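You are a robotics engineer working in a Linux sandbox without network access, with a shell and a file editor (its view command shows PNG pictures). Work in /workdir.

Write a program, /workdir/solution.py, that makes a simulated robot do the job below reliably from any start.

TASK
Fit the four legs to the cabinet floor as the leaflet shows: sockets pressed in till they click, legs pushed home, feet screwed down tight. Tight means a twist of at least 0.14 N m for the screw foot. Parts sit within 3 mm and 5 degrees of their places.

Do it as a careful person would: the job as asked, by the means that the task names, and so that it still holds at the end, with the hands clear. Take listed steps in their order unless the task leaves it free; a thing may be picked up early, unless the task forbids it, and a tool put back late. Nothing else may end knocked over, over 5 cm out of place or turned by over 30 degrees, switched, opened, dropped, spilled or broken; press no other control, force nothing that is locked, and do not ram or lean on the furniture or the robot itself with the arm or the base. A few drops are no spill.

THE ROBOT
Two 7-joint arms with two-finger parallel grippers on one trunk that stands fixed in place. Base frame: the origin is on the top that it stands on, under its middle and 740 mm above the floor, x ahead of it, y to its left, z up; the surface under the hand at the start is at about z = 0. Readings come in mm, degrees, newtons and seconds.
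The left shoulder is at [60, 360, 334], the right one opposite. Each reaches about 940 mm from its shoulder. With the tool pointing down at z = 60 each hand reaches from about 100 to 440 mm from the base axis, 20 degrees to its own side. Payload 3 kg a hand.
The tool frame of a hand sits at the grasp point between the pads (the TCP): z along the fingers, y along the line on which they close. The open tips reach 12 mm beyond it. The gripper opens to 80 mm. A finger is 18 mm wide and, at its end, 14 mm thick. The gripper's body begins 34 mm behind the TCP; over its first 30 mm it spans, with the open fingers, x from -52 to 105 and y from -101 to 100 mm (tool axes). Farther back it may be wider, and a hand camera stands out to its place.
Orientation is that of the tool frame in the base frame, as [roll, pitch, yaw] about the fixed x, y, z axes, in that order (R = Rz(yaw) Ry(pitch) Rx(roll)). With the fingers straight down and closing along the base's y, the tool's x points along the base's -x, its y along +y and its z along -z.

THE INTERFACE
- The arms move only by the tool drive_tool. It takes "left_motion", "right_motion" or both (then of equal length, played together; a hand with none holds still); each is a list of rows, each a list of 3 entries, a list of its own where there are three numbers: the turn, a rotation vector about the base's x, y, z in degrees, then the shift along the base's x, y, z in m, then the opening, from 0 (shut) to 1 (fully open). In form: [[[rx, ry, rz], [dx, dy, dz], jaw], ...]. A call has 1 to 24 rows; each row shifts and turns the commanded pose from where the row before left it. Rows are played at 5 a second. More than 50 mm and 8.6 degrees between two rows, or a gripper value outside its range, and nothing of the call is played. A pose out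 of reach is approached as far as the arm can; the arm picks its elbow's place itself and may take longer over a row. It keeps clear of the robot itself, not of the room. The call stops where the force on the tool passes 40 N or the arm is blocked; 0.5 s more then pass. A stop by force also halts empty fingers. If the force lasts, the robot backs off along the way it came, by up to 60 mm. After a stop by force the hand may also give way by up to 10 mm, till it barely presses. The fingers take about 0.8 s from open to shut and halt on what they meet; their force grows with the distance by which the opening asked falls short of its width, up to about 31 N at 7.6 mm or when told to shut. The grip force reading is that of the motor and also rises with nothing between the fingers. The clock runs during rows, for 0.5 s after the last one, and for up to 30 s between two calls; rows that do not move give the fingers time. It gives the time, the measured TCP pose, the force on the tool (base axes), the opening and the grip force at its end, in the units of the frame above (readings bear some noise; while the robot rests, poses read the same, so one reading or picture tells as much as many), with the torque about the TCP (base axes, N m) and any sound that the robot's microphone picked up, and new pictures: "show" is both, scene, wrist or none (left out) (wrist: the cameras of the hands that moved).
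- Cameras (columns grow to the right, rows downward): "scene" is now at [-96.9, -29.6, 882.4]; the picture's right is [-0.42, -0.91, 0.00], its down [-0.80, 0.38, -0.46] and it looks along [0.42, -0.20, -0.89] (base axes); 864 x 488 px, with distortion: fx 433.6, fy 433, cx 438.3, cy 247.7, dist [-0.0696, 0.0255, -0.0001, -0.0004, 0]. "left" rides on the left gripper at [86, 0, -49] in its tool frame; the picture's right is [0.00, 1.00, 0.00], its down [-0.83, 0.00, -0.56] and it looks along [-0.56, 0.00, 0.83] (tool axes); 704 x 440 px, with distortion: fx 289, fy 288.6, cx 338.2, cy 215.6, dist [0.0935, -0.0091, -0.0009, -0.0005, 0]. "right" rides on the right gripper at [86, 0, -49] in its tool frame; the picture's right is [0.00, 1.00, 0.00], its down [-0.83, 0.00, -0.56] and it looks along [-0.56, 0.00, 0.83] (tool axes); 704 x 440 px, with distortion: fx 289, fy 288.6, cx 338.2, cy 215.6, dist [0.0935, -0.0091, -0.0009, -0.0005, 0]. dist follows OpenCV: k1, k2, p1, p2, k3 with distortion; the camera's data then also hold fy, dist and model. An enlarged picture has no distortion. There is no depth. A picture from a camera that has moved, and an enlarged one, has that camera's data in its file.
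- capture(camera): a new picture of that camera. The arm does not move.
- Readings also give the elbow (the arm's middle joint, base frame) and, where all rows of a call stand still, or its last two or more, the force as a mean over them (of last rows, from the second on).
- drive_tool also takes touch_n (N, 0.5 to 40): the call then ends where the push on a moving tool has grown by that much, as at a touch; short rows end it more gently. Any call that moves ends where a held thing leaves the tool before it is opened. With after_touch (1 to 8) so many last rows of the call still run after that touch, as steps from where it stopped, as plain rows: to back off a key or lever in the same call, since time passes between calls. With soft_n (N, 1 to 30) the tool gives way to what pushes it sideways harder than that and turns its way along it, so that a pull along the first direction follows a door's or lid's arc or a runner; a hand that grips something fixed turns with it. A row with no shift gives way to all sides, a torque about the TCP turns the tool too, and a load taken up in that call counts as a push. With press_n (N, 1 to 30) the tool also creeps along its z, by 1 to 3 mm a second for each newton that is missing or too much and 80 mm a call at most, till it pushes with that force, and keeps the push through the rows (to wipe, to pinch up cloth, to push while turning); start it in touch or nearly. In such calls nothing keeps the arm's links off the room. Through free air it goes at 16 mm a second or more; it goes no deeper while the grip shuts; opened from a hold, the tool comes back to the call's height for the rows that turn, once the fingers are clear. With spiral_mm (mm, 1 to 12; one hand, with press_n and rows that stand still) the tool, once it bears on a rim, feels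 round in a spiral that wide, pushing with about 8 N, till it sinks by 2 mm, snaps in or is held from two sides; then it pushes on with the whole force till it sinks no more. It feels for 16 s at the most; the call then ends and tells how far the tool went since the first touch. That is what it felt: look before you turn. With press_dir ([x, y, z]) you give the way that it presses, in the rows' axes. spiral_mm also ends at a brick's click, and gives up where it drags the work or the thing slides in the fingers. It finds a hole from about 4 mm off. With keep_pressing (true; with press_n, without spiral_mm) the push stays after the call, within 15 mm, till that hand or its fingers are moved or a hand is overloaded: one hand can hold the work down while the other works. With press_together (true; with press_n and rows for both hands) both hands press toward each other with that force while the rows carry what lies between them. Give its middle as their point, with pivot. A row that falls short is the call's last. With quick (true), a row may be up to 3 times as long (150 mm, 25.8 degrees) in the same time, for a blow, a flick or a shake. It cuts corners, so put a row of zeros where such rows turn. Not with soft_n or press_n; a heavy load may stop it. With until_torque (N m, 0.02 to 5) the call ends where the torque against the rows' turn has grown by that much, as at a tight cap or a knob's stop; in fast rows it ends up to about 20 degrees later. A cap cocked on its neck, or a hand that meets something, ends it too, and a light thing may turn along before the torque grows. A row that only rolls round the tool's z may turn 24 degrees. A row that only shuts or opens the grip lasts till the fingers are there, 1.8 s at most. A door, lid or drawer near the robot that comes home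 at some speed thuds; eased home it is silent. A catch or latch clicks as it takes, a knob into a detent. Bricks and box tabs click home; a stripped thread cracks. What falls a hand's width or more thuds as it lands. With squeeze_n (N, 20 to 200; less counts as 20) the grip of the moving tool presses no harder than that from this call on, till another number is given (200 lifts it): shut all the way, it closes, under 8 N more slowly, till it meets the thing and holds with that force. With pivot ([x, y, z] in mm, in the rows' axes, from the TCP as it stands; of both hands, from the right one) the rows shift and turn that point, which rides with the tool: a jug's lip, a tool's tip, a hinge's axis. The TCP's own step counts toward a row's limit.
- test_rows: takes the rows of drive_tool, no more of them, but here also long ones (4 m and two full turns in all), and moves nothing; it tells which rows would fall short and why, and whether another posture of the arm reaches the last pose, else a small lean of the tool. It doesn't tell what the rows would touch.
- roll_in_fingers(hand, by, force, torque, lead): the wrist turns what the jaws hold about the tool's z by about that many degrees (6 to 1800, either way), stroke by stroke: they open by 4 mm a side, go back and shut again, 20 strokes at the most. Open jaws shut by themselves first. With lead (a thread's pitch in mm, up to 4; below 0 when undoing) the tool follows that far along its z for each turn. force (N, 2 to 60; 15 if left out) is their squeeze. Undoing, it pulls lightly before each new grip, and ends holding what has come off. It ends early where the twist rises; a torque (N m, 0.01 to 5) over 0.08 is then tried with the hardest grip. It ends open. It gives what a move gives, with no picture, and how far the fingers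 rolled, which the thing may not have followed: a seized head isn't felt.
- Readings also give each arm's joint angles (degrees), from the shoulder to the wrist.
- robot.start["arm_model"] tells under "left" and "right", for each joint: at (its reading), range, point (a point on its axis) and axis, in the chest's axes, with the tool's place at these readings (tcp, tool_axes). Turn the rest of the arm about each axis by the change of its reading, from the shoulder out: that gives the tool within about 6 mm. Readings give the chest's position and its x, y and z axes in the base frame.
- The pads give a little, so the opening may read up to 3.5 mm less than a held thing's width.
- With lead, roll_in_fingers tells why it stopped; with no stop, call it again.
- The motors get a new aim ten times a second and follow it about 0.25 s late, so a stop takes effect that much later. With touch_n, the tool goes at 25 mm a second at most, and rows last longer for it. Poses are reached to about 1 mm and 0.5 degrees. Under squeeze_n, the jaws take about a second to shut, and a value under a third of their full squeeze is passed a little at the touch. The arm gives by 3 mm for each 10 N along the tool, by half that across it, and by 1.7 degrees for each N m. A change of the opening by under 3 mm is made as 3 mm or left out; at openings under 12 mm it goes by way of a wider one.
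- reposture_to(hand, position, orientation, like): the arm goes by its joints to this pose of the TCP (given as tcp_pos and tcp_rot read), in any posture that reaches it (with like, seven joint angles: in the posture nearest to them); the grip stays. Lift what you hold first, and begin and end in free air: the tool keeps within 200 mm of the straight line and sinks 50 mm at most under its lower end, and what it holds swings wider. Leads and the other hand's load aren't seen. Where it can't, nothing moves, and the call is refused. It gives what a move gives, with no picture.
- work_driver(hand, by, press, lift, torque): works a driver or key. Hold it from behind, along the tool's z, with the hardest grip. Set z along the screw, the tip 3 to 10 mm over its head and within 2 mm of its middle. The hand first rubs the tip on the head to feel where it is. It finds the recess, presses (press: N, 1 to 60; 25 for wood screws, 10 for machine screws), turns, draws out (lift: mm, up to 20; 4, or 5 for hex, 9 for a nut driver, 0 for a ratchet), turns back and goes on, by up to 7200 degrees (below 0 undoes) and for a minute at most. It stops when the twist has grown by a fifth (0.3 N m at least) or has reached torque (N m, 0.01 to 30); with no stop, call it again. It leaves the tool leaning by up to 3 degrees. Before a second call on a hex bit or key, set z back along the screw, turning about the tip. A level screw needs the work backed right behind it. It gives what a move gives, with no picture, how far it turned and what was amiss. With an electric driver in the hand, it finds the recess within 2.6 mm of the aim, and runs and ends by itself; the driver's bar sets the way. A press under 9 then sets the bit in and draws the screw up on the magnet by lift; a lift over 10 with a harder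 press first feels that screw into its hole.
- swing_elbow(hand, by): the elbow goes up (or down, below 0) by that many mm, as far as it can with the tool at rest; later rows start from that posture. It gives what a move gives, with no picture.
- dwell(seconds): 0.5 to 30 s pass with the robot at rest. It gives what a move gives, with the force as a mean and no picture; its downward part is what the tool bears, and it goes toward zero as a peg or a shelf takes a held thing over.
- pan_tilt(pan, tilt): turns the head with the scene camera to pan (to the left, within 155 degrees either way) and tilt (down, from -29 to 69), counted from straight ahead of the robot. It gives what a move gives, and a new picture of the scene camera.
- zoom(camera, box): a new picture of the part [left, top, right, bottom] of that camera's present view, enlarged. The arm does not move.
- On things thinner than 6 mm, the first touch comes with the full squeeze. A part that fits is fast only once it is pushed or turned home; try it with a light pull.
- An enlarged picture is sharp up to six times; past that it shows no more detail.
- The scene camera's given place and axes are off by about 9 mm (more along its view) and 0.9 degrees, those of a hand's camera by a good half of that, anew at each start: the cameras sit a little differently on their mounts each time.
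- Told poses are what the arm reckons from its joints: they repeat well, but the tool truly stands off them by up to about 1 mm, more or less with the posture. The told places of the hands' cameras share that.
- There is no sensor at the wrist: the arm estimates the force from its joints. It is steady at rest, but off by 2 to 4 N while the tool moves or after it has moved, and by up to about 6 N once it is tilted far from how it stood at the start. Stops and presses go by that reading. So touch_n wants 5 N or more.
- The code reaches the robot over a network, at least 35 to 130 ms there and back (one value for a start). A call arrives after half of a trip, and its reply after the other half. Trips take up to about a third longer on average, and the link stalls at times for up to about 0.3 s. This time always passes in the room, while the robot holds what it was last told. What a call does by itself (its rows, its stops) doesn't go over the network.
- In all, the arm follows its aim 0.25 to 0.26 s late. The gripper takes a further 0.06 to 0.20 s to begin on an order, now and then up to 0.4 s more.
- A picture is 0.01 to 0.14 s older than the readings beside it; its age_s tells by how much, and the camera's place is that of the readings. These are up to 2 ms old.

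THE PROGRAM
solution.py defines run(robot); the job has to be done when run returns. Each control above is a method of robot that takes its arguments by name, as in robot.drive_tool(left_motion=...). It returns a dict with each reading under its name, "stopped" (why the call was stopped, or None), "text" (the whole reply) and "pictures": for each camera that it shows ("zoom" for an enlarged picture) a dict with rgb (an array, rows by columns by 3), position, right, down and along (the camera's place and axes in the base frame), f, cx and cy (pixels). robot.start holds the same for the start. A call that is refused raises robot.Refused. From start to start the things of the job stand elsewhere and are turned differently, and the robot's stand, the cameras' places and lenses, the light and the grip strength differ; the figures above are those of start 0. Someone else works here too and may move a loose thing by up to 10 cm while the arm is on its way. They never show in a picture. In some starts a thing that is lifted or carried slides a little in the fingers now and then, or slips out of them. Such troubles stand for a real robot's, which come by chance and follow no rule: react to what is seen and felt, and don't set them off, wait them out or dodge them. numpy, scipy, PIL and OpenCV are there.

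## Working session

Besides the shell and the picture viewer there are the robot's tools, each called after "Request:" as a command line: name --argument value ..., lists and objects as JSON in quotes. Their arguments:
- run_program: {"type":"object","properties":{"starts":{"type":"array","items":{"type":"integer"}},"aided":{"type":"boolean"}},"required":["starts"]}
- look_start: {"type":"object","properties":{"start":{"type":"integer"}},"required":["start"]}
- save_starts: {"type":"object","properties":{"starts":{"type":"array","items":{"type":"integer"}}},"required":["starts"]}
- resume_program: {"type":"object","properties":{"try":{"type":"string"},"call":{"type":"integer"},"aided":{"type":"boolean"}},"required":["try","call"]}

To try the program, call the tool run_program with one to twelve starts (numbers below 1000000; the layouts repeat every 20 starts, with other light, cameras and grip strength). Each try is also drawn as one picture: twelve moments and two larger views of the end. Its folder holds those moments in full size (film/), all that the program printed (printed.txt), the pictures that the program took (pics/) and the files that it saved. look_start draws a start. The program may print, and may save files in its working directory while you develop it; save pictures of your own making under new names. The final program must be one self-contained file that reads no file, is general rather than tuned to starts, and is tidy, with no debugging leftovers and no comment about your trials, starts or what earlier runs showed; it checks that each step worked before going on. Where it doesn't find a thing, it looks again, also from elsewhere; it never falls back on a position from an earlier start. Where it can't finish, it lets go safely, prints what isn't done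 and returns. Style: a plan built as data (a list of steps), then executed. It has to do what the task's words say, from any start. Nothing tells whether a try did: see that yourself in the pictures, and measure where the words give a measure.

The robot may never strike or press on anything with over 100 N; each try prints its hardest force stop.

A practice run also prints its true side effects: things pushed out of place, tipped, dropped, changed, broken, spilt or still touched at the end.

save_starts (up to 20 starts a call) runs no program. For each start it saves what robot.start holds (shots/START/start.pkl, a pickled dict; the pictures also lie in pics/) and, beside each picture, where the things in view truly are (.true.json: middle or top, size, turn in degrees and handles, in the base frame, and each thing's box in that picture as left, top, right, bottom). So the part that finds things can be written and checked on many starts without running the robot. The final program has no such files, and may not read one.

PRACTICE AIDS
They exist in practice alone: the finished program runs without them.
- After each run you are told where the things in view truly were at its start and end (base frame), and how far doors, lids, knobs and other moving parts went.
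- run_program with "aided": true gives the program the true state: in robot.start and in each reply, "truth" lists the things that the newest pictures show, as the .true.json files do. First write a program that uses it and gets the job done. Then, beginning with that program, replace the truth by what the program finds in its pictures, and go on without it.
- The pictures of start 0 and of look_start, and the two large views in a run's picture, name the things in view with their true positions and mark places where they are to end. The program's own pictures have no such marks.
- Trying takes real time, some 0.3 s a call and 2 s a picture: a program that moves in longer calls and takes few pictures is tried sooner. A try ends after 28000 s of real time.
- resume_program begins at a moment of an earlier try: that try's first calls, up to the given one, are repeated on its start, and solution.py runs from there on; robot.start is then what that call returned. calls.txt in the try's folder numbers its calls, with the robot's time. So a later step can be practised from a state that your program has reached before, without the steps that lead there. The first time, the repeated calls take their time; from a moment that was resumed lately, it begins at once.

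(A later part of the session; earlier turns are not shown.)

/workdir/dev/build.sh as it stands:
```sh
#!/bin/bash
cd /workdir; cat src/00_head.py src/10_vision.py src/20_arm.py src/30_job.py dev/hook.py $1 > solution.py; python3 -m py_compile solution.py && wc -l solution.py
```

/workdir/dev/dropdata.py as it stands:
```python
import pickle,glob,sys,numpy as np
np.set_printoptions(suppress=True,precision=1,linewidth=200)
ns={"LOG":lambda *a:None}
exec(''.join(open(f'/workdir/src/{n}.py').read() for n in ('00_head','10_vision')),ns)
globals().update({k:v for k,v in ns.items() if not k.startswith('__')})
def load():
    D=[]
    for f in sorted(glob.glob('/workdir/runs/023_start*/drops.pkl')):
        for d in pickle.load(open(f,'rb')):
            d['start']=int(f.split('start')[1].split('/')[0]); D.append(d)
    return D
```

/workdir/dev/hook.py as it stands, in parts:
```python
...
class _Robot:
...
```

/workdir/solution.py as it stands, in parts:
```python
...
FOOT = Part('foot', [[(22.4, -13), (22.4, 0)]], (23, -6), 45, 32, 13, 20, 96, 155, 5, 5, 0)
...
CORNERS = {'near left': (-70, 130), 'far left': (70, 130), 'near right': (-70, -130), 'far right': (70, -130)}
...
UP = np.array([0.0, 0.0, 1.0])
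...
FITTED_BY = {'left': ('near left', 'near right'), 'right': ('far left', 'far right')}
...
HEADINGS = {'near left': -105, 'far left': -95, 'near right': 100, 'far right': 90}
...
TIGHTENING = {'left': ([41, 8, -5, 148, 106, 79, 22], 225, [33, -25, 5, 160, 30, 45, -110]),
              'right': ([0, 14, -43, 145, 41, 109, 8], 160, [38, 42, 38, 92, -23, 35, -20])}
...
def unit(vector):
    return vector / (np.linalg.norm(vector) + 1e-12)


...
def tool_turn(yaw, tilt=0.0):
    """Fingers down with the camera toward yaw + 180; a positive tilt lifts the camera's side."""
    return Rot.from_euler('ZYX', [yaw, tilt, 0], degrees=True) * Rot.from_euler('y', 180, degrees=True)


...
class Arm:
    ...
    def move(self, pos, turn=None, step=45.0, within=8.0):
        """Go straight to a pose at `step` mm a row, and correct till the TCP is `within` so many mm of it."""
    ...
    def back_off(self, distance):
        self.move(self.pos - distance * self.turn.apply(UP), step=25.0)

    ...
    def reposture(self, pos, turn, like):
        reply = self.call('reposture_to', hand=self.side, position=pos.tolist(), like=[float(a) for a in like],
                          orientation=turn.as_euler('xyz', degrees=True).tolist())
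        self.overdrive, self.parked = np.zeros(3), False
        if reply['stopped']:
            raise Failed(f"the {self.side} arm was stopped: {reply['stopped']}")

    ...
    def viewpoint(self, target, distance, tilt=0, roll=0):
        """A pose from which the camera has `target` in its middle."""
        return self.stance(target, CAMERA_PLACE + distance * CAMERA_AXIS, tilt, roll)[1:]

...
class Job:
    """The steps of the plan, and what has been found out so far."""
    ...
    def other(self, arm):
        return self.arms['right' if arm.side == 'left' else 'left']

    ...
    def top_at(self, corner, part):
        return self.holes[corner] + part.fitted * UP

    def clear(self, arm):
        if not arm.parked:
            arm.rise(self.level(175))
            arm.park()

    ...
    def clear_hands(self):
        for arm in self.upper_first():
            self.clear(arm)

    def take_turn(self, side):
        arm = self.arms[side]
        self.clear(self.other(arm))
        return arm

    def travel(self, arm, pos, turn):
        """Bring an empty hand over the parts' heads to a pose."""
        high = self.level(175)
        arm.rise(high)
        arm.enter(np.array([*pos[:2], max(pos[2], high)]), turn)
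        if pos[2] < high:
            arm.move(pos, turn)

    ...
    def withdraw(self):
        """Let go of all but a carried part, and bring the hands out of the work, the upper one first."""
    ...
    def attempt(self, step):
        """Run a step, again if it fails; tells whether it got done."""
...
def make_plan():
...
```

```bash
cd /workdir/dev && python3 - <<'EOF'
from dropdata import *
D=load()
print(len(D), D[0].keys())
for d in D:
    print(d['start'], {k:(v if not isinstance(v,(list,dict)) or len(str(v))<300 else '..') for k,v in d.items() if k not in('start',)} if 0 else '', end='')
    for k,v in d.items():
        if k=='truth' or k=='legs': print(k, [(t['centre'],t.get('yaw'),t.get('tilt')) for t in v if t['name']=='cabinet leg'])
EOF
cat e9.py
```

```text
210 dict_keys(['tag', 'side', 'picture', 'mount', 'truth', 'target', 'holes', 'jaw', 'start'])
26 truth [([476.0, 124.0, 62.0], -91.0, 0), ([474.0, 58.0, 50.0], -90.0, 89), ([476.0, -481.0, 62.0], -90.0, 0), ([476.0, -576.0, 62.0], -90.0, 0)]
26 truth [([476.0, 124.0, 62.0], -91.0, 0), ([474.0, 58.0, 50.0], -90.0, 89), ([476.0, -481.0, 62.0], -90.0, 0), ([476.0, -576.0, 62.0], -90.0, 0)]
26 truth [([476.0, 124.0, 62.0], -91.0, 0), ([474.0, 58.0, 50.0], -90.0, 89), ([476.0, -481.0, 62.0], -90.0, 0), ([476.0, -576.0, 62.0], -90.0, 0)]
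26 truth [([476.0, 124.0, 62.0], -91.0, 0), ([474.0, 58.0, 50.0], -90.0, 89), ([476.0, -481.0, 62.0], -90.0, 0), ([476.0, -576.0, 62.0], -90.0, 0)]
26 truth [([476.0, 124.0, 62.0], -91.0, 0), ([474.0, 58.0, 50.0], -90.0, 89), ([476.0, -481.0, 62.0], -90.0, 0), ([476.0, -576.0, 62.0], -90.0, 0)]
26 truth [([476.0, 124.0, 62.0], -91.0, 0), ([474.0, 58.0, 50.0], -90.0, 89), ([476.0, -481.0, 62.0], -90.0, 0), ([476.0, -576.0, 62.0], -90.0, 0)]
26 truth [([476.0, 124.0, 62.0], -91.0, 0), ([474.0, 58.0, 50.0], -90.0, 89), ([476.0, -481.0, 62.0], -90.0, 0), ([476.0, -576.0, 62.0], -90.0, 0)]
26 truth [([476.0, 124.0, 62.0], -91.0, 0), ([474.0, 58.0, 50.0], -90.0, 89), ([476.0, -481.0, 62.0], -90.0, 0), ([476.0, -576.0, 62.0], -90.0, 0)]
26 truth [([476.0, 124.0, 62.0], -91.0, 0), ([474.0, 58.0, 50.0], -90.0, 89), ([476.0, -481.0, 62.0], -90.0, 0), ([476.0, -576.0, 62.0], -90.0, 0)]
26 truth [([476.0, 124.0, 62.0], -91.0, 0), ([474.0, 58.0, 50.0], -90.0, 89), ([476.0, -480.0, 62.0], -93.0, 0), ([463.0, -543.0, 50.0], -85.0, 90)]
26 truth [([476.0, 124.0, 62.0], -91.0, 0), ([474.0, 58.0, 50.0], -90.0, 89), ([476.0, -480.0, 62.0], -93.0, 0), ([463.0, -543.0, 50.0], -85.0, 90)]
26 truth [([476.0, 124.0, 62.0], -91.0, 0), ([474.0, 58.0, 50.0], -90.0, 89), ([476.0, -480.0, 62.0], -93.0, 0), ([463.0, -543.0, 50.0], -85.0, 90)]
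26 truth [([476.0, 124.0, 62.0], -91.0, 0), ([474.0, 58.0, 50.0], -90.0, 89), ([476.0, -480.0, 62.0], -93.0, 0), ([463.0, -543.0, 50.0], -85.0, 90)]
26 truth [([476.0, 124.0, 62.0], -91.0, 0), ([474.0, 58.0, 50.0], -90.0, 89), ([476.0, -480.0, 62.0], -93.0, 0), ([463.0, -543.0, 50.0], -85.0, 90)]
26 truth [([476.0, 124.0, 62.0], -91.0, 0), ([474.0, 58.0, 50.0], -90.0, 89), ([476.0, -480.0, 62.0], -93.0, 0), ([463.0, -543.0, 50.0], -85.0, 90)]
26 truth [([476.0, 124.0, 62.0], -91.0, 0), ([474.0, 58.0, 50.0], -90.0, 89), ([476.0, -480.0, 62.0], -93.0, 0), ([463.0, -543.0, 50.0], -85.0, 90)]
26 truth [([476.0, 124.0, 62.0], -91.0, 0), ([474.0, 58.0, 50.0], -90.0, 89), ([476.0, -480.0, 62.0], -93.0, 0), ([463.0, -543.0, 50.0], -85.0, 90)]
26 truth [([476.0, 124.0, 62.0], -91.0, 0), ([474.0, 58.0, 50.0], -90.0, 89), ([476.0, -480.0, 62.0], -93.0, 0), ([463.0, -543.0, 50.0], -85.0, 90)]
27 truth [([418.0, 116.0, 74.0], -89.0, 0), ([444.0, 62.0, 50.0], -37.0, 90), ([426.0, -481.0, 62.0], -90.0, 0), ([426.0, -576.0, 62.0], -90.0, 0)]
27 truth [([418.0, 116.0, 74.0], -89.0, 0), ([444.0, 62.0, 50.0], -37.0, 90), ([426.0, -481.0, 62.0], -90.0, 0), ([426.0, -576.0, 62.0], -90.0, 0)]
27 truth [([418.0, 116.0, 74.0], -89.0, 0), ([444.0, 62.0, 50.0], -37.0, 90), ([426.0, -481.0, 62.0], -90.0, 0), ([426.0, -576.0, 62.0], -90.0, 0)]
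27 truth [([418.0, 116.0, 74.0], -89.0, 0), ([444.0, 62.0, 50.0], -37.0, 90), ([426.0, -481.0, 62.0], -90.0, 0), ([426.0, -576.0, 62.0], -90.0, 0)]
27 truth [([418.0, 116.0, 74.0], -89.0, 0), ([444.0, 62.0, 50.0], -37.0, 90), ([426.0, -481.0, 62.0], -90.0, 0), ([426.0, -576.0, 62.0], -90.0, 0)]
27 truth [([418.0, 116.0, 74.0], -89.0, 0), ([444.0, 62.0, 50.0], -37.0, 90), ([426.0, -481.0, 62.0], -90.0, 0), ([426.0, -576.0, 62.0], -90.0, 0)]
27 truth [([418.0, 116.0, 74.0], -89.0, 0), ([444.0, 62.0, 50.0], -37.0, 90), ([426.0, -481.0, 62.0], -90.0, 0), ([426.0, -576.0, 62.0], -90.0, 0)]
27 truth [([418.0, 116.0, 74.0], -89.0, 0), ([444.0, 62.0, 50.0], -37.0, 90), ([426.0, -481.0, 62.0], -90.0, 0), ([426.0, -576.0, 62.0], -90.0, 0)]
27 truth [([418.0, 116.0, 74.0], -89.0, 0), ([444.0, 62.0, 50.0], -37.0, 90), ([426.0, -481.0, 62.0], -90.0, 0), ([426.0, -576.0, 62.0], -90.0, 0)]
27 truth [([418.0, 116.0, 74.0], -89.0, 0), ([444.0, 62.0, 50.0], -37.0, 90), ([371.0, -478.0, 50.0], 143.0, 90), ([410.0, -595.0, 50.0], -48.0, 89)]
27 truth [([418.0, 116.0, 74.0], -89.0, 0), ([444.0, 62.0, 50.0], -37.0, 90), ([371.0, -478.0, 50.0], 143.0, 90), ([410.0, -595.0, 50.0], -48.0, 89)]
27 truth [([418.0, 116.0, 74.0], -89.0, 0), ([444.0, 62.0, 50.0], -37.0, 90), ([371.0, -478.0, 50.0], 143.0, 90), ([410.0, -595.0, 50.0], -48.0, 89)]
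27 truth [([418.0, 116.0, 74.0], -89.0, 0), ([444.0, 62.0, 50.0], -37.0, 90), ([371.0, -478.0, 50.0], 143.0, 90), ([410.0, -595.0, 50.0], -48.0, 89)]
27 truth [([418.0, 116.0, 74.0], -89.0, 0), ([444.0, 62.0, 50.0], -37.0, 90), ([371.0, -478.0, 50.0], 143.0, 90), ([410.0, -595.0, 50.0], -48.0, 89)]
27 truth [([418.0, 116.0, 74.0], -89.0, 0), ([444.0, 62.0, 50.0], -37.0, 90), ([371.0, -478.0, 50.0], 143.0, 90), ([410.0, -595.0, 50.0], -48.0, 89)]
27 truth [([418.0, 116.0, 74.0], -89.0, 0), ([444.0, 62.0, 50.0], -37.0, 90), ([371.0, -478.0, 50.0], 143.0, 90), ([410.0, -595.0, 50.0], -48.0, 89)]
27 truth [([418.0, 116.0, 74.0], -89.0, 0), ([444.0, 62.0, 50.0], -37.0, 90), ([371.0, -478.0, 50.0], 143.0, 90), ([410.0, -595.0, 50.0], -48.0, 89)]
27 truth [([418.0, 116.0, 74.0], -89.0, 0), ([444.0, 62.0, 50.0], -37.0, 90), ([371.0, -478.0, 50.0], 143.0, 90), ([410.0, -595.0, 50.0], -48.0, 89)]
27 truth [([418.0, 116.0, 74.0], -89.0, 0), ([444.0, 62.0, 50.0], -37.0, 90), ([371.0, -478.0, 50.0], 143.0, 90), ([410.0, -595.0, 50.0], -48.0, 89)]
27 truth [([418.0, 116.0, 74.0], -89.0, 0), ([444.0, 62.0, 50.0], -37.0, 90), ([371.0, -478.0, 50.0], 143.0, 90), ([410.0, -595.0, 50.0], -48.0, 89)]
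27 truth [([418.0, 116.0, 74.0], -89.0, 0), ([444.0, 62.0, 50.0], -37.0, 90), ([371.0, -478.0, 50.0], 143.0, 90), ([410.0, -595.0, 50.0], -48.0, 89)]
28 truth [([764.0, 1683.0, -726.0], -101.0, 90), ([375.0, -20.0, 26.0], 91.0, 90), ([426.0, -481.0, 62.0], -90.0, 0), ([426.0, -576.0, 62.0], -90.0, 0)]
28 truth [([764.0, 1683.0, -726.0], -101.0, 90), ([375.0, -20.0, 26.0], 91.0, 90), ([426.0, -481.0, 62.0], -90.0, 0), ([426.0, -576.0, 62.0], -90.0, 0)]
28 truth [([764.0, 1683.0, -726.0], -101.0, 90), ([375.0, -20.0, 26.0], 91.0, 90), ([426.0, -481.0, 62.0], -90.0, 0), ([426.0, -576.0, 62.0], -90.0, 0)]
28 truth [([764.0, 1683.0, -726.0], -101.0, 90), ([375.0, -20.0, 26.0], 91.0, 90), ([426.0, -481.0, 62.0], -90.0, 0), ([426.0, -576.0, 62.0], -90.0, 0)]
28 truth [([764.0, 1683.0, -726.0], -101.0, 90), ([375.0, -20.0, 26.0], 91.0, 90), ([426.0, -481.0, 62.0], -90.0, 0), ([426.0, -576.0, 62.0], -90.0, 0)]
28 truth [([764.0, 1683.0, -726.0], -101.0, 90), ([375.0, -20.0, 26.0], 91.0, 90), ([426.0, -481.0, 62.0], -90.0, 0), ([426.0, -576.0, 62.0], -90.0, 0)]
28 truth [([764.0, 1683.0, -726.0], -101.0, 90), ([375.0, -20.0, 26.0], 91.0, 90), ([426.0, -481.0, 62.0], -90.0, 0), ([426.0, -576.0, 62.0], -90.0, 0)]
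28 truth [([764.0, 1683.0, -726.0], -101.0, 90), ([375.0, -20.0, 26.0], 91.0, 90), ([426.0, -481.0, 62.0], -90.0, 0), ([426.0, -576.0, 62.0], -90.0, 0)]
28 truth [([764.0, 1683.0, -726.0], -101.0, 90), ([375.0, -20.0, 26.0], 91.0, 90), ([426.0, -481.0, 62.0], -90.0, 0), ([426.0, -576.0, 62.0], -90.0, 0)]
28 truth [([764.0, 1683.0, -726.0], -101.0, 90), ([375.0, -20.0, 26.0], 91.0, 90), ([426.0, -481.0, 62.0], -89.0, 0), ([399.0, -590.0, 50.0], -46.0, 90)]
28 truth [([764.0, 1683.0, -726.0], -101.0, 90), ([375.0, -20.0, 26.0], 91.0, 90), ([426.0, -481.0, 62.0], -89.0, 0), ([399.0, -590.0, 50.0], -46.0, 90)]
28 truth [([764.0, 1683.0, -726.0], -101.0, 90), ([375.0, -20.0, 26.0], 91.0, 90), ([426.0, -481.0, 62.0], -89.0, 0), ([399.0, -590.0, 50.0], -46.0, 90)]
28 truth [([764.0, 1683.0, -726.0], -101.0, 90), ([375.0, -20.0, 26.0], 91.0, 90), ([426.0, -481.0, 62.0], -89.0, 0), ([399.0, -590.0, 50.0], -46.0, 90)]
28 truth [([764.0, 1683.0, -726.0], -101.0, 90), ([375.0, -20.0, 26.0], 91.0, 90), ([426.0, -481.0, 62.0], -89.0, 0), ([399.0, -590.0, 50.0], -46.0, 90)]
28 truth [([764.0, 1683.0, -726.0], -101.0, 90), ([375.0, -20.0, 26.0], 91.0, 90), ([426.0, -481.0, 62.0], -89.0, 0), ([399.0, -590.0, 50.0], -46.0, 90)]
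28 truth [([764.0, 1683.0, -726.0], -101.0, 90), ([375.0, -20.0, 26.0], 91.0, 90), ([426.0, -481.0, 62.0], -89.0, 0), ([399.0, -590.0, 50.0], -46.0, 90)]
28 truth [([764.0, 1683.0, -726.0], -101.0, 90), ([375.0, -20.0, 26.0], 91.0, 90), ([426.0, -481.0, 62.0], -89.0, 0), ([399.0, -590.0, 50.0], -46.0, 90)]
28 truth [([764.0, 1683.0, -726.0], -101.0, 90), ([375.0, -20.0, 26.0], 91.0, 90), ([426.0, -481.0, 62.0], -89.0, 0), ([399.0, -590.0, 50.0], -46.0, 90)]
29 truth [([393.0, 136.0, 50.0], -119.0, 90), ([396.0, 17.0, 50.0], -50.0, 90), ([426.0, -481.0, 62.0], -90.0, 0), ([426.0, -576.0, 62.0], -90.0, 0)]
29 truth [([393.0, 136.0, 50.0], -119.0, 90), ([396.0, 17.0, 50.0], -50.0, 90), ([426.0, -481.0, 62.0], -90.0, 0), ([426.0, -576.0, 62.0], -90.0, 0)]
29 truth [([393.0, 136.0, 50.0], -119.0, 90), ([396.0, 17.0, 50.0], -50.0, 90), ([426.0, -481.0, 62.0], -90.0, 0), ([426.0, -576.0, 62.0], -90.0, 0)]
29 truth [([393.0, 136.0, 50.0], -119.0, 90), ([396.0, 17.0, 50.0], -50.0, 90), ([426.0, -481.0, 62.0], -90.0, 0), ([426.0, -576.0, 62.0], -90.0, 0)]
29 truth [([393.0, 136.0, 50.0], -119.0, 90), ([396.0, 17.0, 50.0], -50.0, 90), ([426.0, -481.0, 62.0], -90.0, 0), ([426.0, -576.0, 62.0], -90.0, 0)]
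29 truth [([393.0, 136.0, 50.0], -119.0, 90), ([396.0, 17.0, 50.0], -50.0, 90), ([426.0, -481.0, 62.0], -90.0, 0), ([426.0, -576.0, 62.0], -90.0, 0)]
29 truth [([393.0, 136.0, 50.0], -119.0, 90), ([396.0, 17.0, 50.0], -50.0, 90), ([426.0, -481.0, 62.0], -90.0, 0), ([426.0, -576.0, 62.0], -90.0, 0)]
29 truth [([393.0, 136.0, 50.0], -119.0, 90), ([396.0, 17.0, 50.0], -50.0, 90), ([426.0, -481.0, 62.0], -90.0, 0), ([426.0, -576.0, 62.0], -90.0, 0)]
29 truth [([393.0, 136.0, 50.0], -119.0, 90), ([396.0, 17.0, 50.0], -50.0, 90), ([426.0, -481.0, 62.0], -90.0, 0), ([426.0, -576.0, 62.0], -90.0, 0)]
29 truth [([393.0, 136.0, 50.0], -119.0, 90), ([396.0, 17.0, 50.0], -50.0, 90), ([426.0, -481.0, 62.0], -90.0, 0), ([426.0, -576.0, 62.0], -90.0, 0)]
29 truth [([393.0, 136.0, 50.0], -119.0, 90), ([396.0, 17.0, 50.0], -50.0, 90), ([426.0, -481.0, 62.0], -90.0, 0), ([426.0, -576.0, 62.0], -90.0, 0)]
29 truth [([393.0, 136.0, 50.0], -119.0, 90), ([396.0, 17.0, 50.0], -50.0, 90), ([426.0, -481.0, 62.0], -90.0, 0), ([426.0, -576.0, 62.0], -90.0, 0)]
29 truth [([393.0, 136.0, 50.0], -119.0, 90), ([396.0, 17.0, 50.0], -50.0, 90), ([417.0, -436.0, 47.0], 163.0, 105), ([421.0, -549.0, 50.0], -90.0, 89)]
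29 truth [([393.0, 136.0, 50.0], -119.0, 90), ([396.0, 17.0, 50.0], -50.0, 90), ([417.0, -436.0, 47.0], 163.0, 105), ([421.0, -549.0, 50.0], -90.0, 89)]
29 truth [([393.0, 136.0, 50.0], -119.0, 90), ([396.0, 17.0, 50.0], -50.0, 90), ([417.0, -436.0, 47.0], 163.0, 105), ([421.0, -549.0, 50.0], -90.0, 89)]
29 truth [([393.0, 136.0, 50.0], -119.0, 90), ([396.0, 17.0, 50.0], -50.0, 90), ([417.0, -436.0, 47.0], 163.0, 105), ([421.0, -549.0, 50.0], -90.0, 89)]
29 truth [([393.0, 136.0, 50.0], -119.0, 90), ([396.0, 17.0, 50.0], -50.0, 90), ([417.0, -436.0, 47.0], 163.0, 105), ([421.0, -549.0, 50.0], -90.0, 89)]
29 truth [([393.0, 136.0, 50.0], -119.0, 90), ([396.0, 17.0, 50.0], -50.0, 90), ([417.0, -436.0, 47.0], 163.0, 105), ([421.0, -549.0, 50.0], -90.0, 89)]
29 truth [([393.0, 136.0, 50.0], -119.0, 90), ([396.0, 17.0, 50.0], -50.0, 90), ([417.0, -436.0, 47.0], 163.0, 105), ([421.0, -549.0, 50.0], -90.0, 89)]
29 truth [([393.0, 136.0, 50.0], -119.0, 90), ([396.0, 17.0, 50.0], -50.0, 90), ([417.0, -436.0, 47.0], 163.0, 105), ([421.0, -549.0, 50.0], -90.0, 89)]
29 truth [([393.0, 136.0, 50.0], -119.0, 90), ([396.0, 17.0, 50.0], -50.0, 90), ([417.0, -436.0, 47.0], 163.0, 105), ([421.0, -549.0, 50.0], -90.0, 89)]
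29 truth [([393.0, 136.0, 50.0], -119.0, 90), ([396.0, 17.0, 50.0], -50.0, 90), ([417.0, -436.0, 47.0], 163.0, 105), ([421.0, -549.0, 50.0], -90.0, 89)]
29 truth [([393.0, 136.0, 50.0], -119.0, 90), ([396.0, 17.0, 50.0], -50.0, 90), ([417.0, -436.0, 47.0], 163.0, 105), ([421.0, -549.0, 50.0], -90.0, 89)]
29 truth [([393.0, 136.0, 50.0], -119.0, 90), ([396.0, 17.0, 50.0], -50.0, 90), ([417.0, -436.0, 47.0], 163.0, 105), ([421.0, -549.0, 50.0], -90.0, 89)]
30 truth [([426.0, 124.0, 62.0], -91.0, 0), ([457.0, 24.0, 50.0], -103.0, 90), ([426.0, -481.0, 62.0], -90.0, 0), ([426.0, -576.0, 62.0], -90.0, 0)]
30 truth [([426.0, 124.0, 62.0], -91.0, 0), ([457.0, 24.0, 50.0], -103.0, 90), ([426.0, -481.0, 62.0], -90.0, 0), ([426.0, -576.0, 62.0], -90.0, 0)]
30 truth [([426.0, 124.0, 62.0], -91.0, 0), ([457.0, 24.0, 50.0], -103.0, 90), ([426.0, -481.0, 62.0], -90.0, 0), ([426.0, -576.0, 62.0], -90.0, 0)]
30 truth [([426.0, 124.0, 62.0], -91.0, 0), ([457.0, 24.0, 50.0], -103.0, 90), ([426.0, -481.0, 62.0], -90.0, 0), ([426.0, -576.0, 62.0], -90.0, 0)]
30 truth [([426.0, 124.0, 62.0], -91.0, 0), ([457.0, 24.0, 50.0], -103.0, 90), ([426.0, -481.0, 62.0], -90.0, 0), ([426.0, -576.0, 62.0], -90.0, 0)]
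30 truth [([426.0, 124.0, 62.0], -91.0, 0), ([457.0, 24.0, 50.0], -103.0, 90), ([426.0, -481.0, 62.0], -90.0, 0), ([426.0, -576.0, 62.0], -90.0, 0)]
30 truth [([426.0, 124.0, 62.0], -91.0, 0), ([457.0, 24.0, 50.0], -103.0, 90), ([426.0, -481.0, 62.0], -90.0, 0), ([426.0, -576.0, 62.0], -90.0, 0)]
30 truth [([426.0, 124.0, 62.0], -91.0, 0), ([457.0, 24.0, 50.0], -103.0, 90), ([426.0, -481.0, 62.0], -90.0, 0), ([426.0, -576.0, 62.0], -90.0, 0)]
30 truth [([426.0, 124.0, 62.0], -91.0, 0), ([457.0, 24.0, 50.0], -103.0, 90), ([426.0, -481.0, 62.0], -90.0, 0), ([426.0, -576.0, 62.0], -90.0, 0)]
30 truth [([426.0, 124.0, 62.0], -91.0, 0), ([457.0, 24.0, 50.0], -103.0, 90), ([399.0, -494.0, 50.0], -45.0, 90), ([447.0, -557.0, 50.0], -48.0, 89)]
30 truth [([426.0, 124.0, 62.0], -91.0, 0), ([457.0, 24.0, 50.0], -103.0, 90), ([399.0, -494.0, 50.0], -45.0, 90), ([447.0, -557.0, 50.0], -48.0, 89)]
30 truth [([426.0, 124.0, 62.0], -91.0, 0), ([457.0, 24.0, 50.0], -103.0, 90), ([399.0, -494.0, 50.0], -45.0, 90), ([447.0, -557.0, 50.0], -48.0, 89)]
30 truth [([426.0, 124.0, 62.0], -91.0, 0), ([457.0, 24.0, 50.0], -103.0, 90), ([399.0, -494.0, 50.0], -45.0, 90), ([447.0, -557.0, 50.0], -48.0, 89)]
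30 truth [([426.0, 124.0, 62.0], -91.0, 0), ([457.0, 24.0, 50.0], -103.0, 90), ([399.0, -494.0, 50.0], -45.0, 90), ([447.0, -557.0, 50.0], -48.0, 89)]
30 truth [([426.0, 124.0, 62.0], -91.0, 0), ([457.0, 24.0, 50.0], -103.0, 90), ([399.0, -494.0, 50.0], -45.0, 90), ([447.0, -557.0, 50.0], -48.0, 89)]
30 truth [([426.0, 124.0, 62.0], -91.0, 0), ([457.0, 24.0, 50.0], -103.0, 90), ([399.0, -494.0, 50.0], -45.0, 90), ([447.0, -557.0, 50.0], -48.0, 89)]
30 truth [([426.0, 124.0, 62.0], -91.0, 0), ([457.0, 24.0, 50.0], -103.0, 90), ([399.0, -494.0, 50.0], -45.0, 90), ([447.0, -557.0, 50.0], -48.0, 89)]
30 truth [([426.0, 124.0, 62.0], -91.0, 0), ([457.0, 24.0, 50.0], -103.0, 90), ([399.0, -494.0, 50.0], -45.0, 90), ([447.0, -557.0, 50.0], -48.0, 89)]
30 truth [([426.0, 124.0, 62.0], -91.0, 0), ([457.0, 24.0, 50.0], -103.0, 90), ([399.0, -494.0, 50.0], -45.0, 90), ([447.0, -557.0, 50.0], -48.0, 89)]
< truncated lines 102-130 >
... -481.0, 62.0], -90.0, 0), ([426.0, -576.0, 62.0], -90.0, 0)]
32 truth [([412.0, 104.0, 50.0], -43.0, 89), ([400.0, 40.0, 50.0], -118.0, 90), ([426.0, -481.0, 62.0], -90.0, 0), ([426.0, -576.0, 62.0], -90.0, 0)]
32 truth [([412.0, 104.0, 50.0], -43.0, 89), ([400.0, 40.0, 50.0], -118.0, 90), ([426.0, -481.0, 62.0], -90.0, 0), ([426.0, -576.0, 62.0], -90.0, 0)]
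32 truth [([412.0, 104.0, 50.0], -43.0, 89), ([400.0, 40.0, 50.0], -118.0, 90), ([426.0, -481.0, 62.0], -90.0, 0), ([426.0, -576.0, 62.0], -90.0, 0)]
32 truth [([412.0, 104.0, 50.0], -43.0, 89), ([400.0, 40.0, 50.0], -118.0, 90), ([426.0, -481.0, 62.0], -90.0, 0), ([426.0, -576.0, 62.0], -90.0, 0)]
32 truth [([412.0, 104.0, 50.0], -43.0, 89), ([400.0, 40.0, 50.0], -118.0, 90), ([426.0, -481.0, 62.0], -90.0, 0), ([426.0, -576.0, 62.0], -90.0, 0)]
32 truth [([412.0, 104.0, 50.0], -43.0, 89), ([400.0, 40.0, 50.0], -118.0, 90), ([426.0, -481.0, 62.0], -90.0, 0), ([426.0, -576.0, 62.0], -90.0, 0)]
32 truth [([412.0, 104.0, 50.0], -43.0, 89), ([400.0, 40.0, 50.0], -118.0, 90), ([426.0, -481.0, 62.0], -90.0, 0), ([426.0, -576.0, 62.0], -90.0, 0)]
32 truth [([412.0, 104.0, 50.0], -43.0, 89), ([400.0, 40.0, 50.0], -118.0, 90), ([426.0, -481.0, 62.0], -90.0, 0), ([426.0, -576.0, 62.0], -90.0, 0)]
32 truth [([412.0, 104.0, 50.0], -43.0, 89), ([400.0, 40.0, 50.0], -118.0, 90), ([426.0, -481.0, 62.0], -90.0, 0), ([426.0, -576.0, 62.0], -90.0, 0)]
32 truth [([412.0, 104.0, 50.0], -43.0, 89), ([400.0, 40.0, 50.0], -118.0, 90), ([480.0, -473.0, 42.0], -63.0, 116), ([411.0, -546.0, 50.0], -152.0, 89)]
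32 truth [([412.0, 104.0, 50.0], -43.0, 89), ([400.0, 40.0, 50.0], -118.0, 90), ([480.0, -473.0, 42.0], -63.0, 116), ([411.0, -546.0, 50.0], -152.0, 89)]
32 truth [([412.0, 104.0, 50.0], -43.0, 89), ([400.0, 40.0, 50.0], -118.0, 90), ([480.0, -473.0, 42.0], -63.0, 116), ([411.0, -546.0, 50.0], -152.0, 89)]
32 truth [([412.0, 104.0, 50.0], -43.0, 89), ([400.0, 40.0, 50.0], -118.0, 90), ([480.0, -473.0, 42.0], -63.0, 116), ([411.0, -546.0, 50.0], -152.0, 89)]
32 truth [([412.0, 104.0, 50.0], -43.0, 89), ([400.0, 40.0, 50.0], -118.0, 90), ([480.0, -473.0, 42.0], -63.0, 116), ([411.0, -546.0, 50.0], -152.0, 89)]
32 truth [([412.0, 104.0, 50.0], -43.0, 89), ([400.0, 40.0, 50.0], -118.0, 90), ([480.0, -473.0, 42.0], -63.0, 116), ([411.0, -546.0, 50.0], -152.0, 89)]
32 truth [([412.0, 104.0, 50.0], -43.0, 89), ([400.0, 40.0, 50.0], -118.0, 90), ([480.0, -473.0, 42.0], -63.0, 116), ([411.0, -546.0, 50.0], -152.0, 89)]
32 truth [([412.0, 104.0, 50.0], -43.0, 89), ([400.0, 40.0, 50.0], -118.0, 90), ([480.0, -473.0, 42.0], -63.0, 116), ([411.0, -546.0, 50.0], -152.0, 89)]
32 truth [([412.0, 104.0, 50.0], -43.0, 89), ([400.0, 40.0, 50.0], -118.0, 90), ([480.0, -473.0, 42.0], -63.0, 116), ([411.0, -546.0, 50.0], -152.0, 89)]
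32 truth [([412.0, 104.0, 50.0], -43.0, 89), ([400.0, 40.0, 50.0], -118.0, 90), ([480.0, -473.0, 42.0], -63.0, 116), ([411.0, -546.0, 50.0], -152.0, 89)]
32 truth [([412.0, 104.0, 50.0], -43.0, 89), ([400.0, 40.0, 50.0], -118.0, 90), ([480.0, -473.0, 42.0], -63.0, 116), ([411.0, -546.0, 50.0], -152.0, 89)]
32 truth [([412.0, 104.0, 50.0], -43.0, 89), ([400.0, 40.0, 50.0], -118.0, 90), ([480.0, -473.0, 42.0], -63.0, 116), ([411.0, -546.0, 50.0], -152.0, 89)]
33 truth [([399.0, 1414.0, -726.0], 13.0, 90), ([399.0, 12.0, 50.0], -52.0, 90), ([426.0, -481.0, 62.0], -90.0, 0), ([426.0, -576.0, 62.0], -90.0, 0)]
33 truth [([399.0, 1414.0, -726.0], 13.0, 90), ([399.0, 12.0, 50.0], -52.0, 90), ([426.0, -481.0, 62.0], -90.0, 0), ([426.0, -576.0, 62.0], -90.0, 0)]
33 truth [([399.0, 1414.0, -726.0], 13.0, 90), ([399.0, 12.0, 50.0], -52.0, 90), ([426.0, -481.0, 62.0], -90.0, 0), ([426.0, -576.0, 62.0], -90.0, 0)]
33 truth [([399.0, 1414.0, -726.0], 13.0, 90), ([399.0, 12.0, 50.0], -52.0, 90), ([426.0, -481.0, 62.0], -90.0, 0), ([426.0, -576.0, 62.0], -90.0, 0)]
33 truth [([399.0, 1414.0, -726.0], 13.0, 90), ([399.0, 12.0, 50.0], -52.0, 90), ([426.0, -481.0, 62.0], -90.0, 0), ([426.0, -576.0, 62.0], -90.0, 0)]
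33 truth [([399.0, 1414.0, -726.0], 13.0, 90), ([399.0, 12.0, 50.0], -52.0, 90), ([426.0, -481.0, 62.0], -90.0, 0), ([426.0, -576.0, 62.0], -90.0, 0)]
33 truth [([399.0, 1414.0, -726.0], 13.0, 90), ([399.0, 12.0, 50.0], -52.0, 90), ([426.0, -481.0, 62.0], -90.0, 0), ([426.0, -576.0, 62.0], -90.0, 0)]
33 truth [([399.0, 1414.0, -726.0], 13.0, 90), ([399.0, 12.0, 50.0], -52.0, 90), ([426.0, -481.0, 62.0], -90.0, 0), ([426.0, -576.0, 62.0], -90.0, 0)]
33 truth [([399.0, 1414.0, -726.0], 13.0, 90), ([399.0, 12.0, 50.0], -52.0, 90), ([426.0, -481.0, 62.0], -90.0, 0), ([426.0, -576.0, 62.0], -90.0, 0)]
33 truth [([399.0, 1414.0, -726.0], 13.0, 90), ([399.0, 12.0, 50.0], -52.0, 90), ([474.0, -485.0, 42.0], -127.0, 140), ([477.0, -564.0, 40.0], -54.0, 129)]
33 truth [([399.0, 1414.0, -726.0], 13.0, 90), ([399.0, 12.0, 50.0], -52.0, 90), ([474.0, -485.0, 42.0], -127.0, 140), ([477.0, -564.0, 40.0], -54.0, 129)]
33 truth [([399.0, 1414.0, -726.0], 13.0, 90), ([399.0, 12.0, 50.0], -52.0, 90), ([474.0, -485.0, 42.0], -127.0, 140), ([477.0, -564.0, 40.0], -54.0, 129)]
33 truth [([399.0, 1414.0, -726.0], 13.0, 90), ([399.0, 12.0, 50.0], -52.0, 90), ([474.0, -485.0, 42.0], -127.0, 140), ([477.0, -564.0, 40.0], -54.0, 129)]
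33 truth [([399.0, 1414.0, -726.0], 13.0, 90), ([399.0, 12.0, 50.0], -52.0, 90), ([474.0, -485.0, 42.0], -127.0, 140), ([477.0, -564.0, 40.0], -54.0, 129)]
33 truth [([399.0, 1414.0, -726.0], 13.0, 90), ([399.0, 12.0, 50.0], -52.0, 90), ([474.0, -485.0, 42.0], -127.0, 140), ([477.0, -564.0, 40.0], -54.0, 129)]
33 truth [([399.0, 1414.0, -726.0], 13.0, 90), ([399.0, 12.0, 50.0], -52.0, 90), ([474.0, -485.0, 42.0], -127.0, 140), ([477.0, -564.0, 40.0], -54.0, 129)]
33 truth [([399.0, 1414.0, -726.0], 13.0, 90), ([399.0, 12.0, 50.0], -52.0, 90), ([474.0, -485.0, 42.0], -127.0, 140), ([477.0, -564.0, 40.0], -54.0, 129)]
33 truth [([399.0, 1414.0, -726.0], 13.0, 90), ([399.0, 12.0, 50.0], -52.0, 90), ([474.0, -485.0, 42.0], -127.0, 140), ([477.0, -564.0, 40.0], -54.0, 129)]
33 truth [([399.0, 1414.0, -726.0], 13.0, 90), ([399.0, 12.0, 50.0], -52.0, 90), ([474.0, -485.0, 42.0], -127.0, 140), ([477.0, -564.0, 40.0], -54.0, 129)]
33 truth [([399.0, 1414.0, -726.0], 13.0, 90), ([399.0, 12.0, 50.0], -52.0, 90), ([474.0, -485.0, 42.0], -127.0, 140), ([477.0, -564.0, 40.0], -54.0, 129)]
33 truth [([399.0, 1414.0, -726.0], 13.0, 90), ([399.0, 12.0, 50.0], -52.0, 90), ([474.0, -485.0, 42.0], -127.0, 140), ([477.0, -564.0, 40.0], -54.0, 129)]
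34 truth [([158.0, 411.0, 14.0], 146.0, 90), ([443.0, 9.0, 50.0], -142.0, 89), ([426.0, -481.0, 62.0], -90.0, 0), ([426.0, -576.0, 62.0], -90.0, 0)]
34 truth [([158.0, 411.0, 14.0], 146.0, 90), ([443.0, 9.0, 50.0], -142.0, 89), ([426.0, -481.0, 62.0], -90.0, 0), ([426.0, -576.0, 62.0], -90.0, 0)]
34 truth [([158.0, 411.0, 14.0], 146.0, 90), ([443.0, 9.0, 50.0], -142.0, 89), ([426.0, -481.0, 62.0], -90.0, 0), ([426.0, -576.0, 62.0], -90.0, 0)]
34 truth [([158.0, 411.0, 14.0], 146.0, 90), ([443.0, 9.0, 50.0], -142.0, 89), ([426.0, -481.0, 62.0], -90.0, 0), ([426.0, -576.0, 62.0], -90.0, 0)]
34 truth [([158.0, 411.0, 14.0], 146.0, 90), ([443.0, 9.0, 50.0], -142.0, 89), ([426.0, -481.0, 62.0], -90.0, 0), ([426.0, -576.0, 62.0], -90.0, 0)]
34 truth [([158.0, 411.0, 14.0], 146.0, 90), ([443.0, 9.0, 50.0], -142.0, 89), ([426.0, -481.0, 62.0], -90.0, 0), ([426.0, -576.0, 62.0], -90.0, 0)]
34 truth [([158.0, 411.0, 14.0], 146.0, 90), ([443.0, 9.0, 50.0], -142.0, 89), ([426.0, -481.0, 62.0], -90.0, 0), ([426.0, -576.0, 62.0], -90.0, 0)]
34 truth [([158.0, 411.0, 14.0], 146.0, 90), ([443.0, 9.0, 50.0], -142.0, 89), ([426.0, -481.0, 62.0], -90.0, 0), ([426.0, -576.0, 62.0], -90.0, 0)]
34 truth [([158.0, 411.0, 14.0], 146.0, 90), ([443.0, 9.0, 50.0], -142.0, 89), ([426.0, -481.0, 62.0], -90.0, 0), ([426.0, -576.0, 62.0], -90.0, 0)]
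34 truth [([158.0, 411.0, 14.0], 146.0, 90), ([443.0, 9.0, 50.0], -142.0, 89), ([426.0, -481.0, 62.0], -90.0, 0), ([426.0, -576.0, 62.0], -90.0, 0)]
34 truth [([158.0, 411.0, 14.0], 146.0, 90), ([443.0, 9.0, 50.0], -142.0, 89), ([426.0, -481.0, 62.0], -90.0, 0), ([426.0, -576.0, 62.0], -90.0, 0)]
34 truth [([158.0, 411.0, 14.0], 146.0, 90), ([443.0, 9.0, 50.0], -142.0, 89), ([426.0, -481.0, 62.0], -90.0, 0), ([426.0, -576.0, 62.0], -90.0, 0)]
34 truth [([158.0, 411.0, 14.0], 146.0, 90), ([443.0, 9.0, 50.0], -142.0, 89), ([402.0, -484.0, 50.0], -84.0, 90), ([425.0, -575.0, 62.0], -91.0, 0)]
34 truth [([158.0, 411.0, 14.0], 146.0, 90), ([443.0, 9.0, 50.0], -142.0, 89), ([402.0, -484.0, 50.0], -84.0, 90), ([425.0, -575.0, 62.0], -91.0, 0)]
34 truth [([158.0, 411.0, 14.0], 146.0, 90), ([443.0, 9.0, 50.0], -142.0, 89), ([402.0, -484.0, 50.0], -84.0, 90), ([425.0, -575.0, 62.0], -91.0, 0)]
34 truth [([158.0, 411.0, 14.0], 146.0, 90), ([443.0, 9.0, 50.0], -142.0, 89), ([402.0, -484.0, 50.0], -84.0, 90), ([425.0, -575.0, 62.0], -91.0, 0)]
34 truth [([158.0, 411.0, 14.0], 146.0, 90), ([443.0, 9.0, 50.0], -142.0, 89), ([402.0, -484.0, 50.0], -84.0, 90), ([425.0, -575.0, 62.0], -91.0, 0)]
34 truth [([158.0, 411.0, 14.0], 146.0, 90), ([443.0, 9.0, 50.0], -142.0, 89), ([402.0, -484.0, 50.0], -84.0, 90), ([425.0, -575.0, 62.0], -91.0, 0)]
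34 truth [([158.0, 411.0, 14.0], 146.0, 90), ([443.0, 9.0, 50.0], -142.0, 89), ([402.0, -484.0, 50.0], -84.0, 90), ([425.0, -575.0, 62.0], -91.0, 0)]
34 truth [([158.0, 411.0, 14.0], 146.0, 90), ([443.0, 9.0, 50.0], -142.0, 89), ([402.0, -484.0, 50.0], -84.0, 90), ([425.0, -575.0, 62.0], -91.0, 0)]
34 truth [([158.0, 411.0, 14.0], 146.0, 90), ([443.0, 9.0, 50.0], -142.0, 89), ([402.0, -484.0, 50.0], -84.0, 90), ([425.0, -575.0, 62.0], -91.0, 0)]
35 truth [([473.0, 136.0, 63.0], -90.0, 22), ([469.0, -15.0, 48.0], 31.0, 106), ([476.0, -481.0, 62.0], -90.0, 0), ([476.0, -576.0, 62.0], -90.0, 0)]
35 truth [([473.0, 136.0, 63.0], -90.0, 22), ([469.0, -15.0, 48.0], 31.0, 106), ([476.0, -481.0, 62.0], -90.0, 0), ([476.0, -576.0, 62.0], -90.0, 0)]
35 truth [([473.0, 136.0, 63.0], -90.0, 22), ([469.0, -15.0, 48.0], 31.0, 106), ([476.0, -481.0, 62.0], -90.0, 0), ([476.0, -576.0, 62.0], -90.0, 0)]
35 truth [([473.0, 136.0, 63.0], -90.0, 22), ([469.0, -15.0, 48.0], 31.0, 106), ([476.0, -481.0, 62.0], -90.0, 0), ([476.0, -576.0, 62.0], -90.0, 0)]
35 truth [([473.0, 136.0, 63.0], -90.0, 22), ([469.0, -15.0, 48.0], 31.0, 106), ([476.0, -481.0, 62.0], -90.0, 0), ([476.0, -576.0, 62.0], -90.0, 0)]
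35 truth [([473.0, 136.0, 63.0], -90.0, 22), ([469.0, -15.0, 48.0], 31.0, 106), ([476.0, -481.0, 62.0], -90.0, 0), ([476.0, -576.0, 62.0], -90.0, 0)]
35 truth [([473.0, 136.0, 63.0], -90.0, 22), ([469.0, -15.0, 48.0], 31.0, 106), ([476.0, -481.0, 62.0], -90.0, 0), ([476.0, -576.0, 62.0], -90.0, 0)]
35 truth [([473.0, 136.0, 63.0], -90.0, 22), ([469.0, -15.0, 48.0], 31.0, 106), ([476.0, -481.0, 62.0], -90.0, 0), ([476.0, -576.0, 62.0], -90.0, 0)]
35 truth [([473.0, 136.0, 63.0], -90.0, 22), ([469.0, -15.0, 48.0], 31.0, 106), ([476.0, -481.0, 62.0], -90.0, 0), ([476.0, -576.0, 62.0], -90.0, 0)]
35 truth [([473.0, 136.0, 63.0], -90.0, 22), ([469.0, -15.0, 48.0], 31.0, 106), ([476.0, -481.0, 62.0], -90.0, 0), ([476.0, -576.0, 62.0], -90.0, 0)]
35 truth [([473.0, 136.0, 63.0], -90.0, 22), ([469.0, -15.0, 48.0], 31.0, 106), ([476.0, -481.0, 62.0], -90.0, 0), ([476.0, -576.0, 62.0], -90.0, 0)]
35 truth [([473.0, 136.0, 63.0], -90.0, 22), ([469.0, -15.0, 48.0], 31.0, 106), ([476.0, -481.0, 62.0], -90.0, 0), ([476.0, -576.0, 62.0], -90.0, 0)]
35 truth [([473.0, 136.0, 63.0], -90.0, 22), ([469.0, -15.0, 48.0], 31.0, 106), ([476.0, -482.0, 62.0], -90.0, 0), ([476.0, -576.0, 62.0], -89.0, 0)]
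35 truth [([473.0, 136.0, 63.0], -90.0, 22), ([469.0, -15.0, 48.0], 31.0, 106), ([476.0, -482.0, 62.0], -90.0, 0), ([476.0, -576.0, 62.0], -89.0, 0)]
35 truth [([473.0, 136.0, 63.0], -90.0, 22), ([469.0, -15.0, 48.0], 31.0, 106), ([476.0, -482.0, 62.0], -90.0, 0), ([476.0, -576.0, 62.0], -89.0, 0)]
35 truth [([473.0, 136.0, 63.0], -90.0, 22), ([469.0, -15.0, 48.0], 31.0, 106), ([476.0, -482.0, 62.0], -90.0, 0), ([476.0, -576.0, 62.0], -89.0, 0)]
35 truth [([473.0, 136.0, 63.0], -90.0, 22), ([469.0, -15.0, 48.0], 31.0, 106), ([476.0, -482.0, 62.0], -90.0, 0), ([476.0, -576.0, 62.0], -89.0, 0)]
35 truth [([473.0, 136.0, 63.0], -90.0, 22), ([469.0, -15.0, 48.0], 31.0, 106), ([476.0, -482.0, 62.0], -90.0, 0), ([476.0, -576.0, 62.0], -89.0, 0)]


def run(robot):
    """dev: drop the legs, photograph them"""
    import pickle
    global _LOG, _R
    _LOG = open('log.txt', 'w'); _R = _Robot(robot)
    job = Job(_R)
    for step in make_plan()[:5]: job.attempt(step)
    rng = np.random.default_rng(int(abs(robot.start['pictures']['scene']['position'][0]) * 1000))
    data = []
    def shot(arm, tag, target=None):
        r = _R.capture(camera=arm.side)
        data.append(dict(tag=tag, side=arm.side, picture=r['pictures'][arm.side], mount=arm.mount, truth=r['truth'], target=target, holes=job.holes, jaw=arm.jaw))
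        return [t for t in r['truth'] if t['name'] == 'cabinet leg']
    for side in ('left', 'right'):
        arm = job.take_turn(side)
        rise = Arm.rise
        for k in range(2):
            def drop(height):
                h = rng.uniform(35, 80); s = rng.normal(0, 2.0, 2); t = rng.normal(0, 1.0, 2)
                rows = [arm.row(turn=[*t, 0], shift=[*(s * i), h / 2]) for i in (0, 1)]
                arm.jaw = 0.55
                arm.drive(rows + [arm.row(shift=UP * (105 - h) / 2)] * 2 + [arm.row()] * 3)
            grips = arm.grips
            def g(part):
                arm.rise = drop; return True
            arm.grips = g
            try: job.pick(arm, LEG)
            except Failed as e: LOG('FAILED', e)
            del arm.grips; arm.__dict__.pop('rise', None); job.held = None
        arm.set_jaws(80)
        legs = []
        across = unit(job.holes['far left'] - job.holes['near left']); along = arm.sign * np.cross(UP, across)
        for out, ahead in ((300, 0), (300, 70), (380, -30), (200, 0), (380, 90), (200, 110)):
            try: job.travel(arm, *arm.viewpoint(job.middle + out * along + ahead * across, 310, tilt=20))
            except Failed as e: LOG('FAILED', e); continue
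            for t in shot(arm, ('survey', out, ahead)):
                if t['tilt'] > 20 and all(np.linalg.norm(np.array(t['centre']) - u['centre']) > 10 for u in legs): legs.append(t)
        for t in legs:
            c = np.array(t['centre'])
            LOG('LYING', t)
            if not (150 < c[0] < 560 + job.middle[0] - 321 and (c[1] + 226) * arm.sign > 0 and c[2] > 0): continue
            for tilt, roll in ((20, 0), (0, -90), (0, 90)):
                try: job.travel(arm, *arm.viewpoint(c, 280, tilt=tilt, roll=roll)); shot(arm, ('close', tilt, roll), t)
                except Failed as e: LOG('FAILED', e)
    job.clear_hands()
    _R.capture(camera='scene')
    pickle.dump(data, open('drops.pkl', 'wb'))
```

```bash
cd /workdir && cp solution.py dev/solution_v028.py && cp -r src dev/src_v028 && cat > dev/e11.py <<'EOF'


def run(robot):
    """dev: margins of the joint-space moves, in free air"""
    global _LOG, _R
    _LOG = open('log.txt', 'w'); _R = _Robot(robot)
    job = Job(_R)
    for step in make_plan()[:5]: job.attempt(step)
    true = dict(job.holes)
    print('middle', job.middle)
    for shift in ([-9, -6, 0], [-9, 6, 0], [9, 6, 0], [9, -6, 0]):
        job.holes = {k: v + shift for k, v in true.items()}
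        for corner in CORNERS:
            side = corner.split()[1]
            holder = job.arms[side]; screwer = job.other(holder)
            stage = 'clear'
            try:
                job.clear_hands()
                turn = tool_turn(HEADINGS[corner] + 180, 84)
                ahead = unit(turn.apply(UP) * [1, 1, 0]); waist = job.holes[corner] + 57 * UP
                stage = 'holder in'
                holder.reposture(waist - 65 * ahead + 150 * UP, turn, TIGHTENING[side][0])
                holder.jaw = 0.6
                holder.move(waist - 55 * ahead + 15 * UP, turn, step=30.0)
                holder.move(waist - ahead, turn, step=30.0)
                _, offset, like = TIGHTENING[side]
                turn, top = tool_turn(HEADINGS[corner] + offset, -20), job.top_at(corner, FOOT)
                stage = 'screwer in'
                screwer.reposture(top - 100 * turn.apply(UP), turn, like)
                stage = 'screwer down'
                screwer.move(top + UP, turn, step=30.0)
                if np.linalg.norm(screwer.pos - top - UP) > 2: print('   short', shift, corner, screwer.pos - top - UP)
                stage = 'back'
                screwer.back_off(90); holder.back_off(55)
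                stage = 'park'
                job.clear_hands()
            except Failed as e:
                print(shift, corner, stage, str(e)[:100]); job.withdraw()
        for side in ('left', 'right'):
            arm = job.take_turn(side)
            for corner in FITTED_BY[side]:
                try:
                    job.travel(arm, *arm.viewpoint(job.middle + FOOT.fitted * UP, 170))
                    arm.move(*arm.viewpoint(job.top_at(corner, FOOT), 170))
                except Failed as e: print(shift, corner, 'inspect', str(e)[:100])
            try: job.clear(arm)
            except Failed as e: print(shift, corner, 'inspect park', str(e)[:100])
    job.clear_hands()
EOF
bash dev/build.sh dev/e11.py
```

```text
1036 solution.py
```

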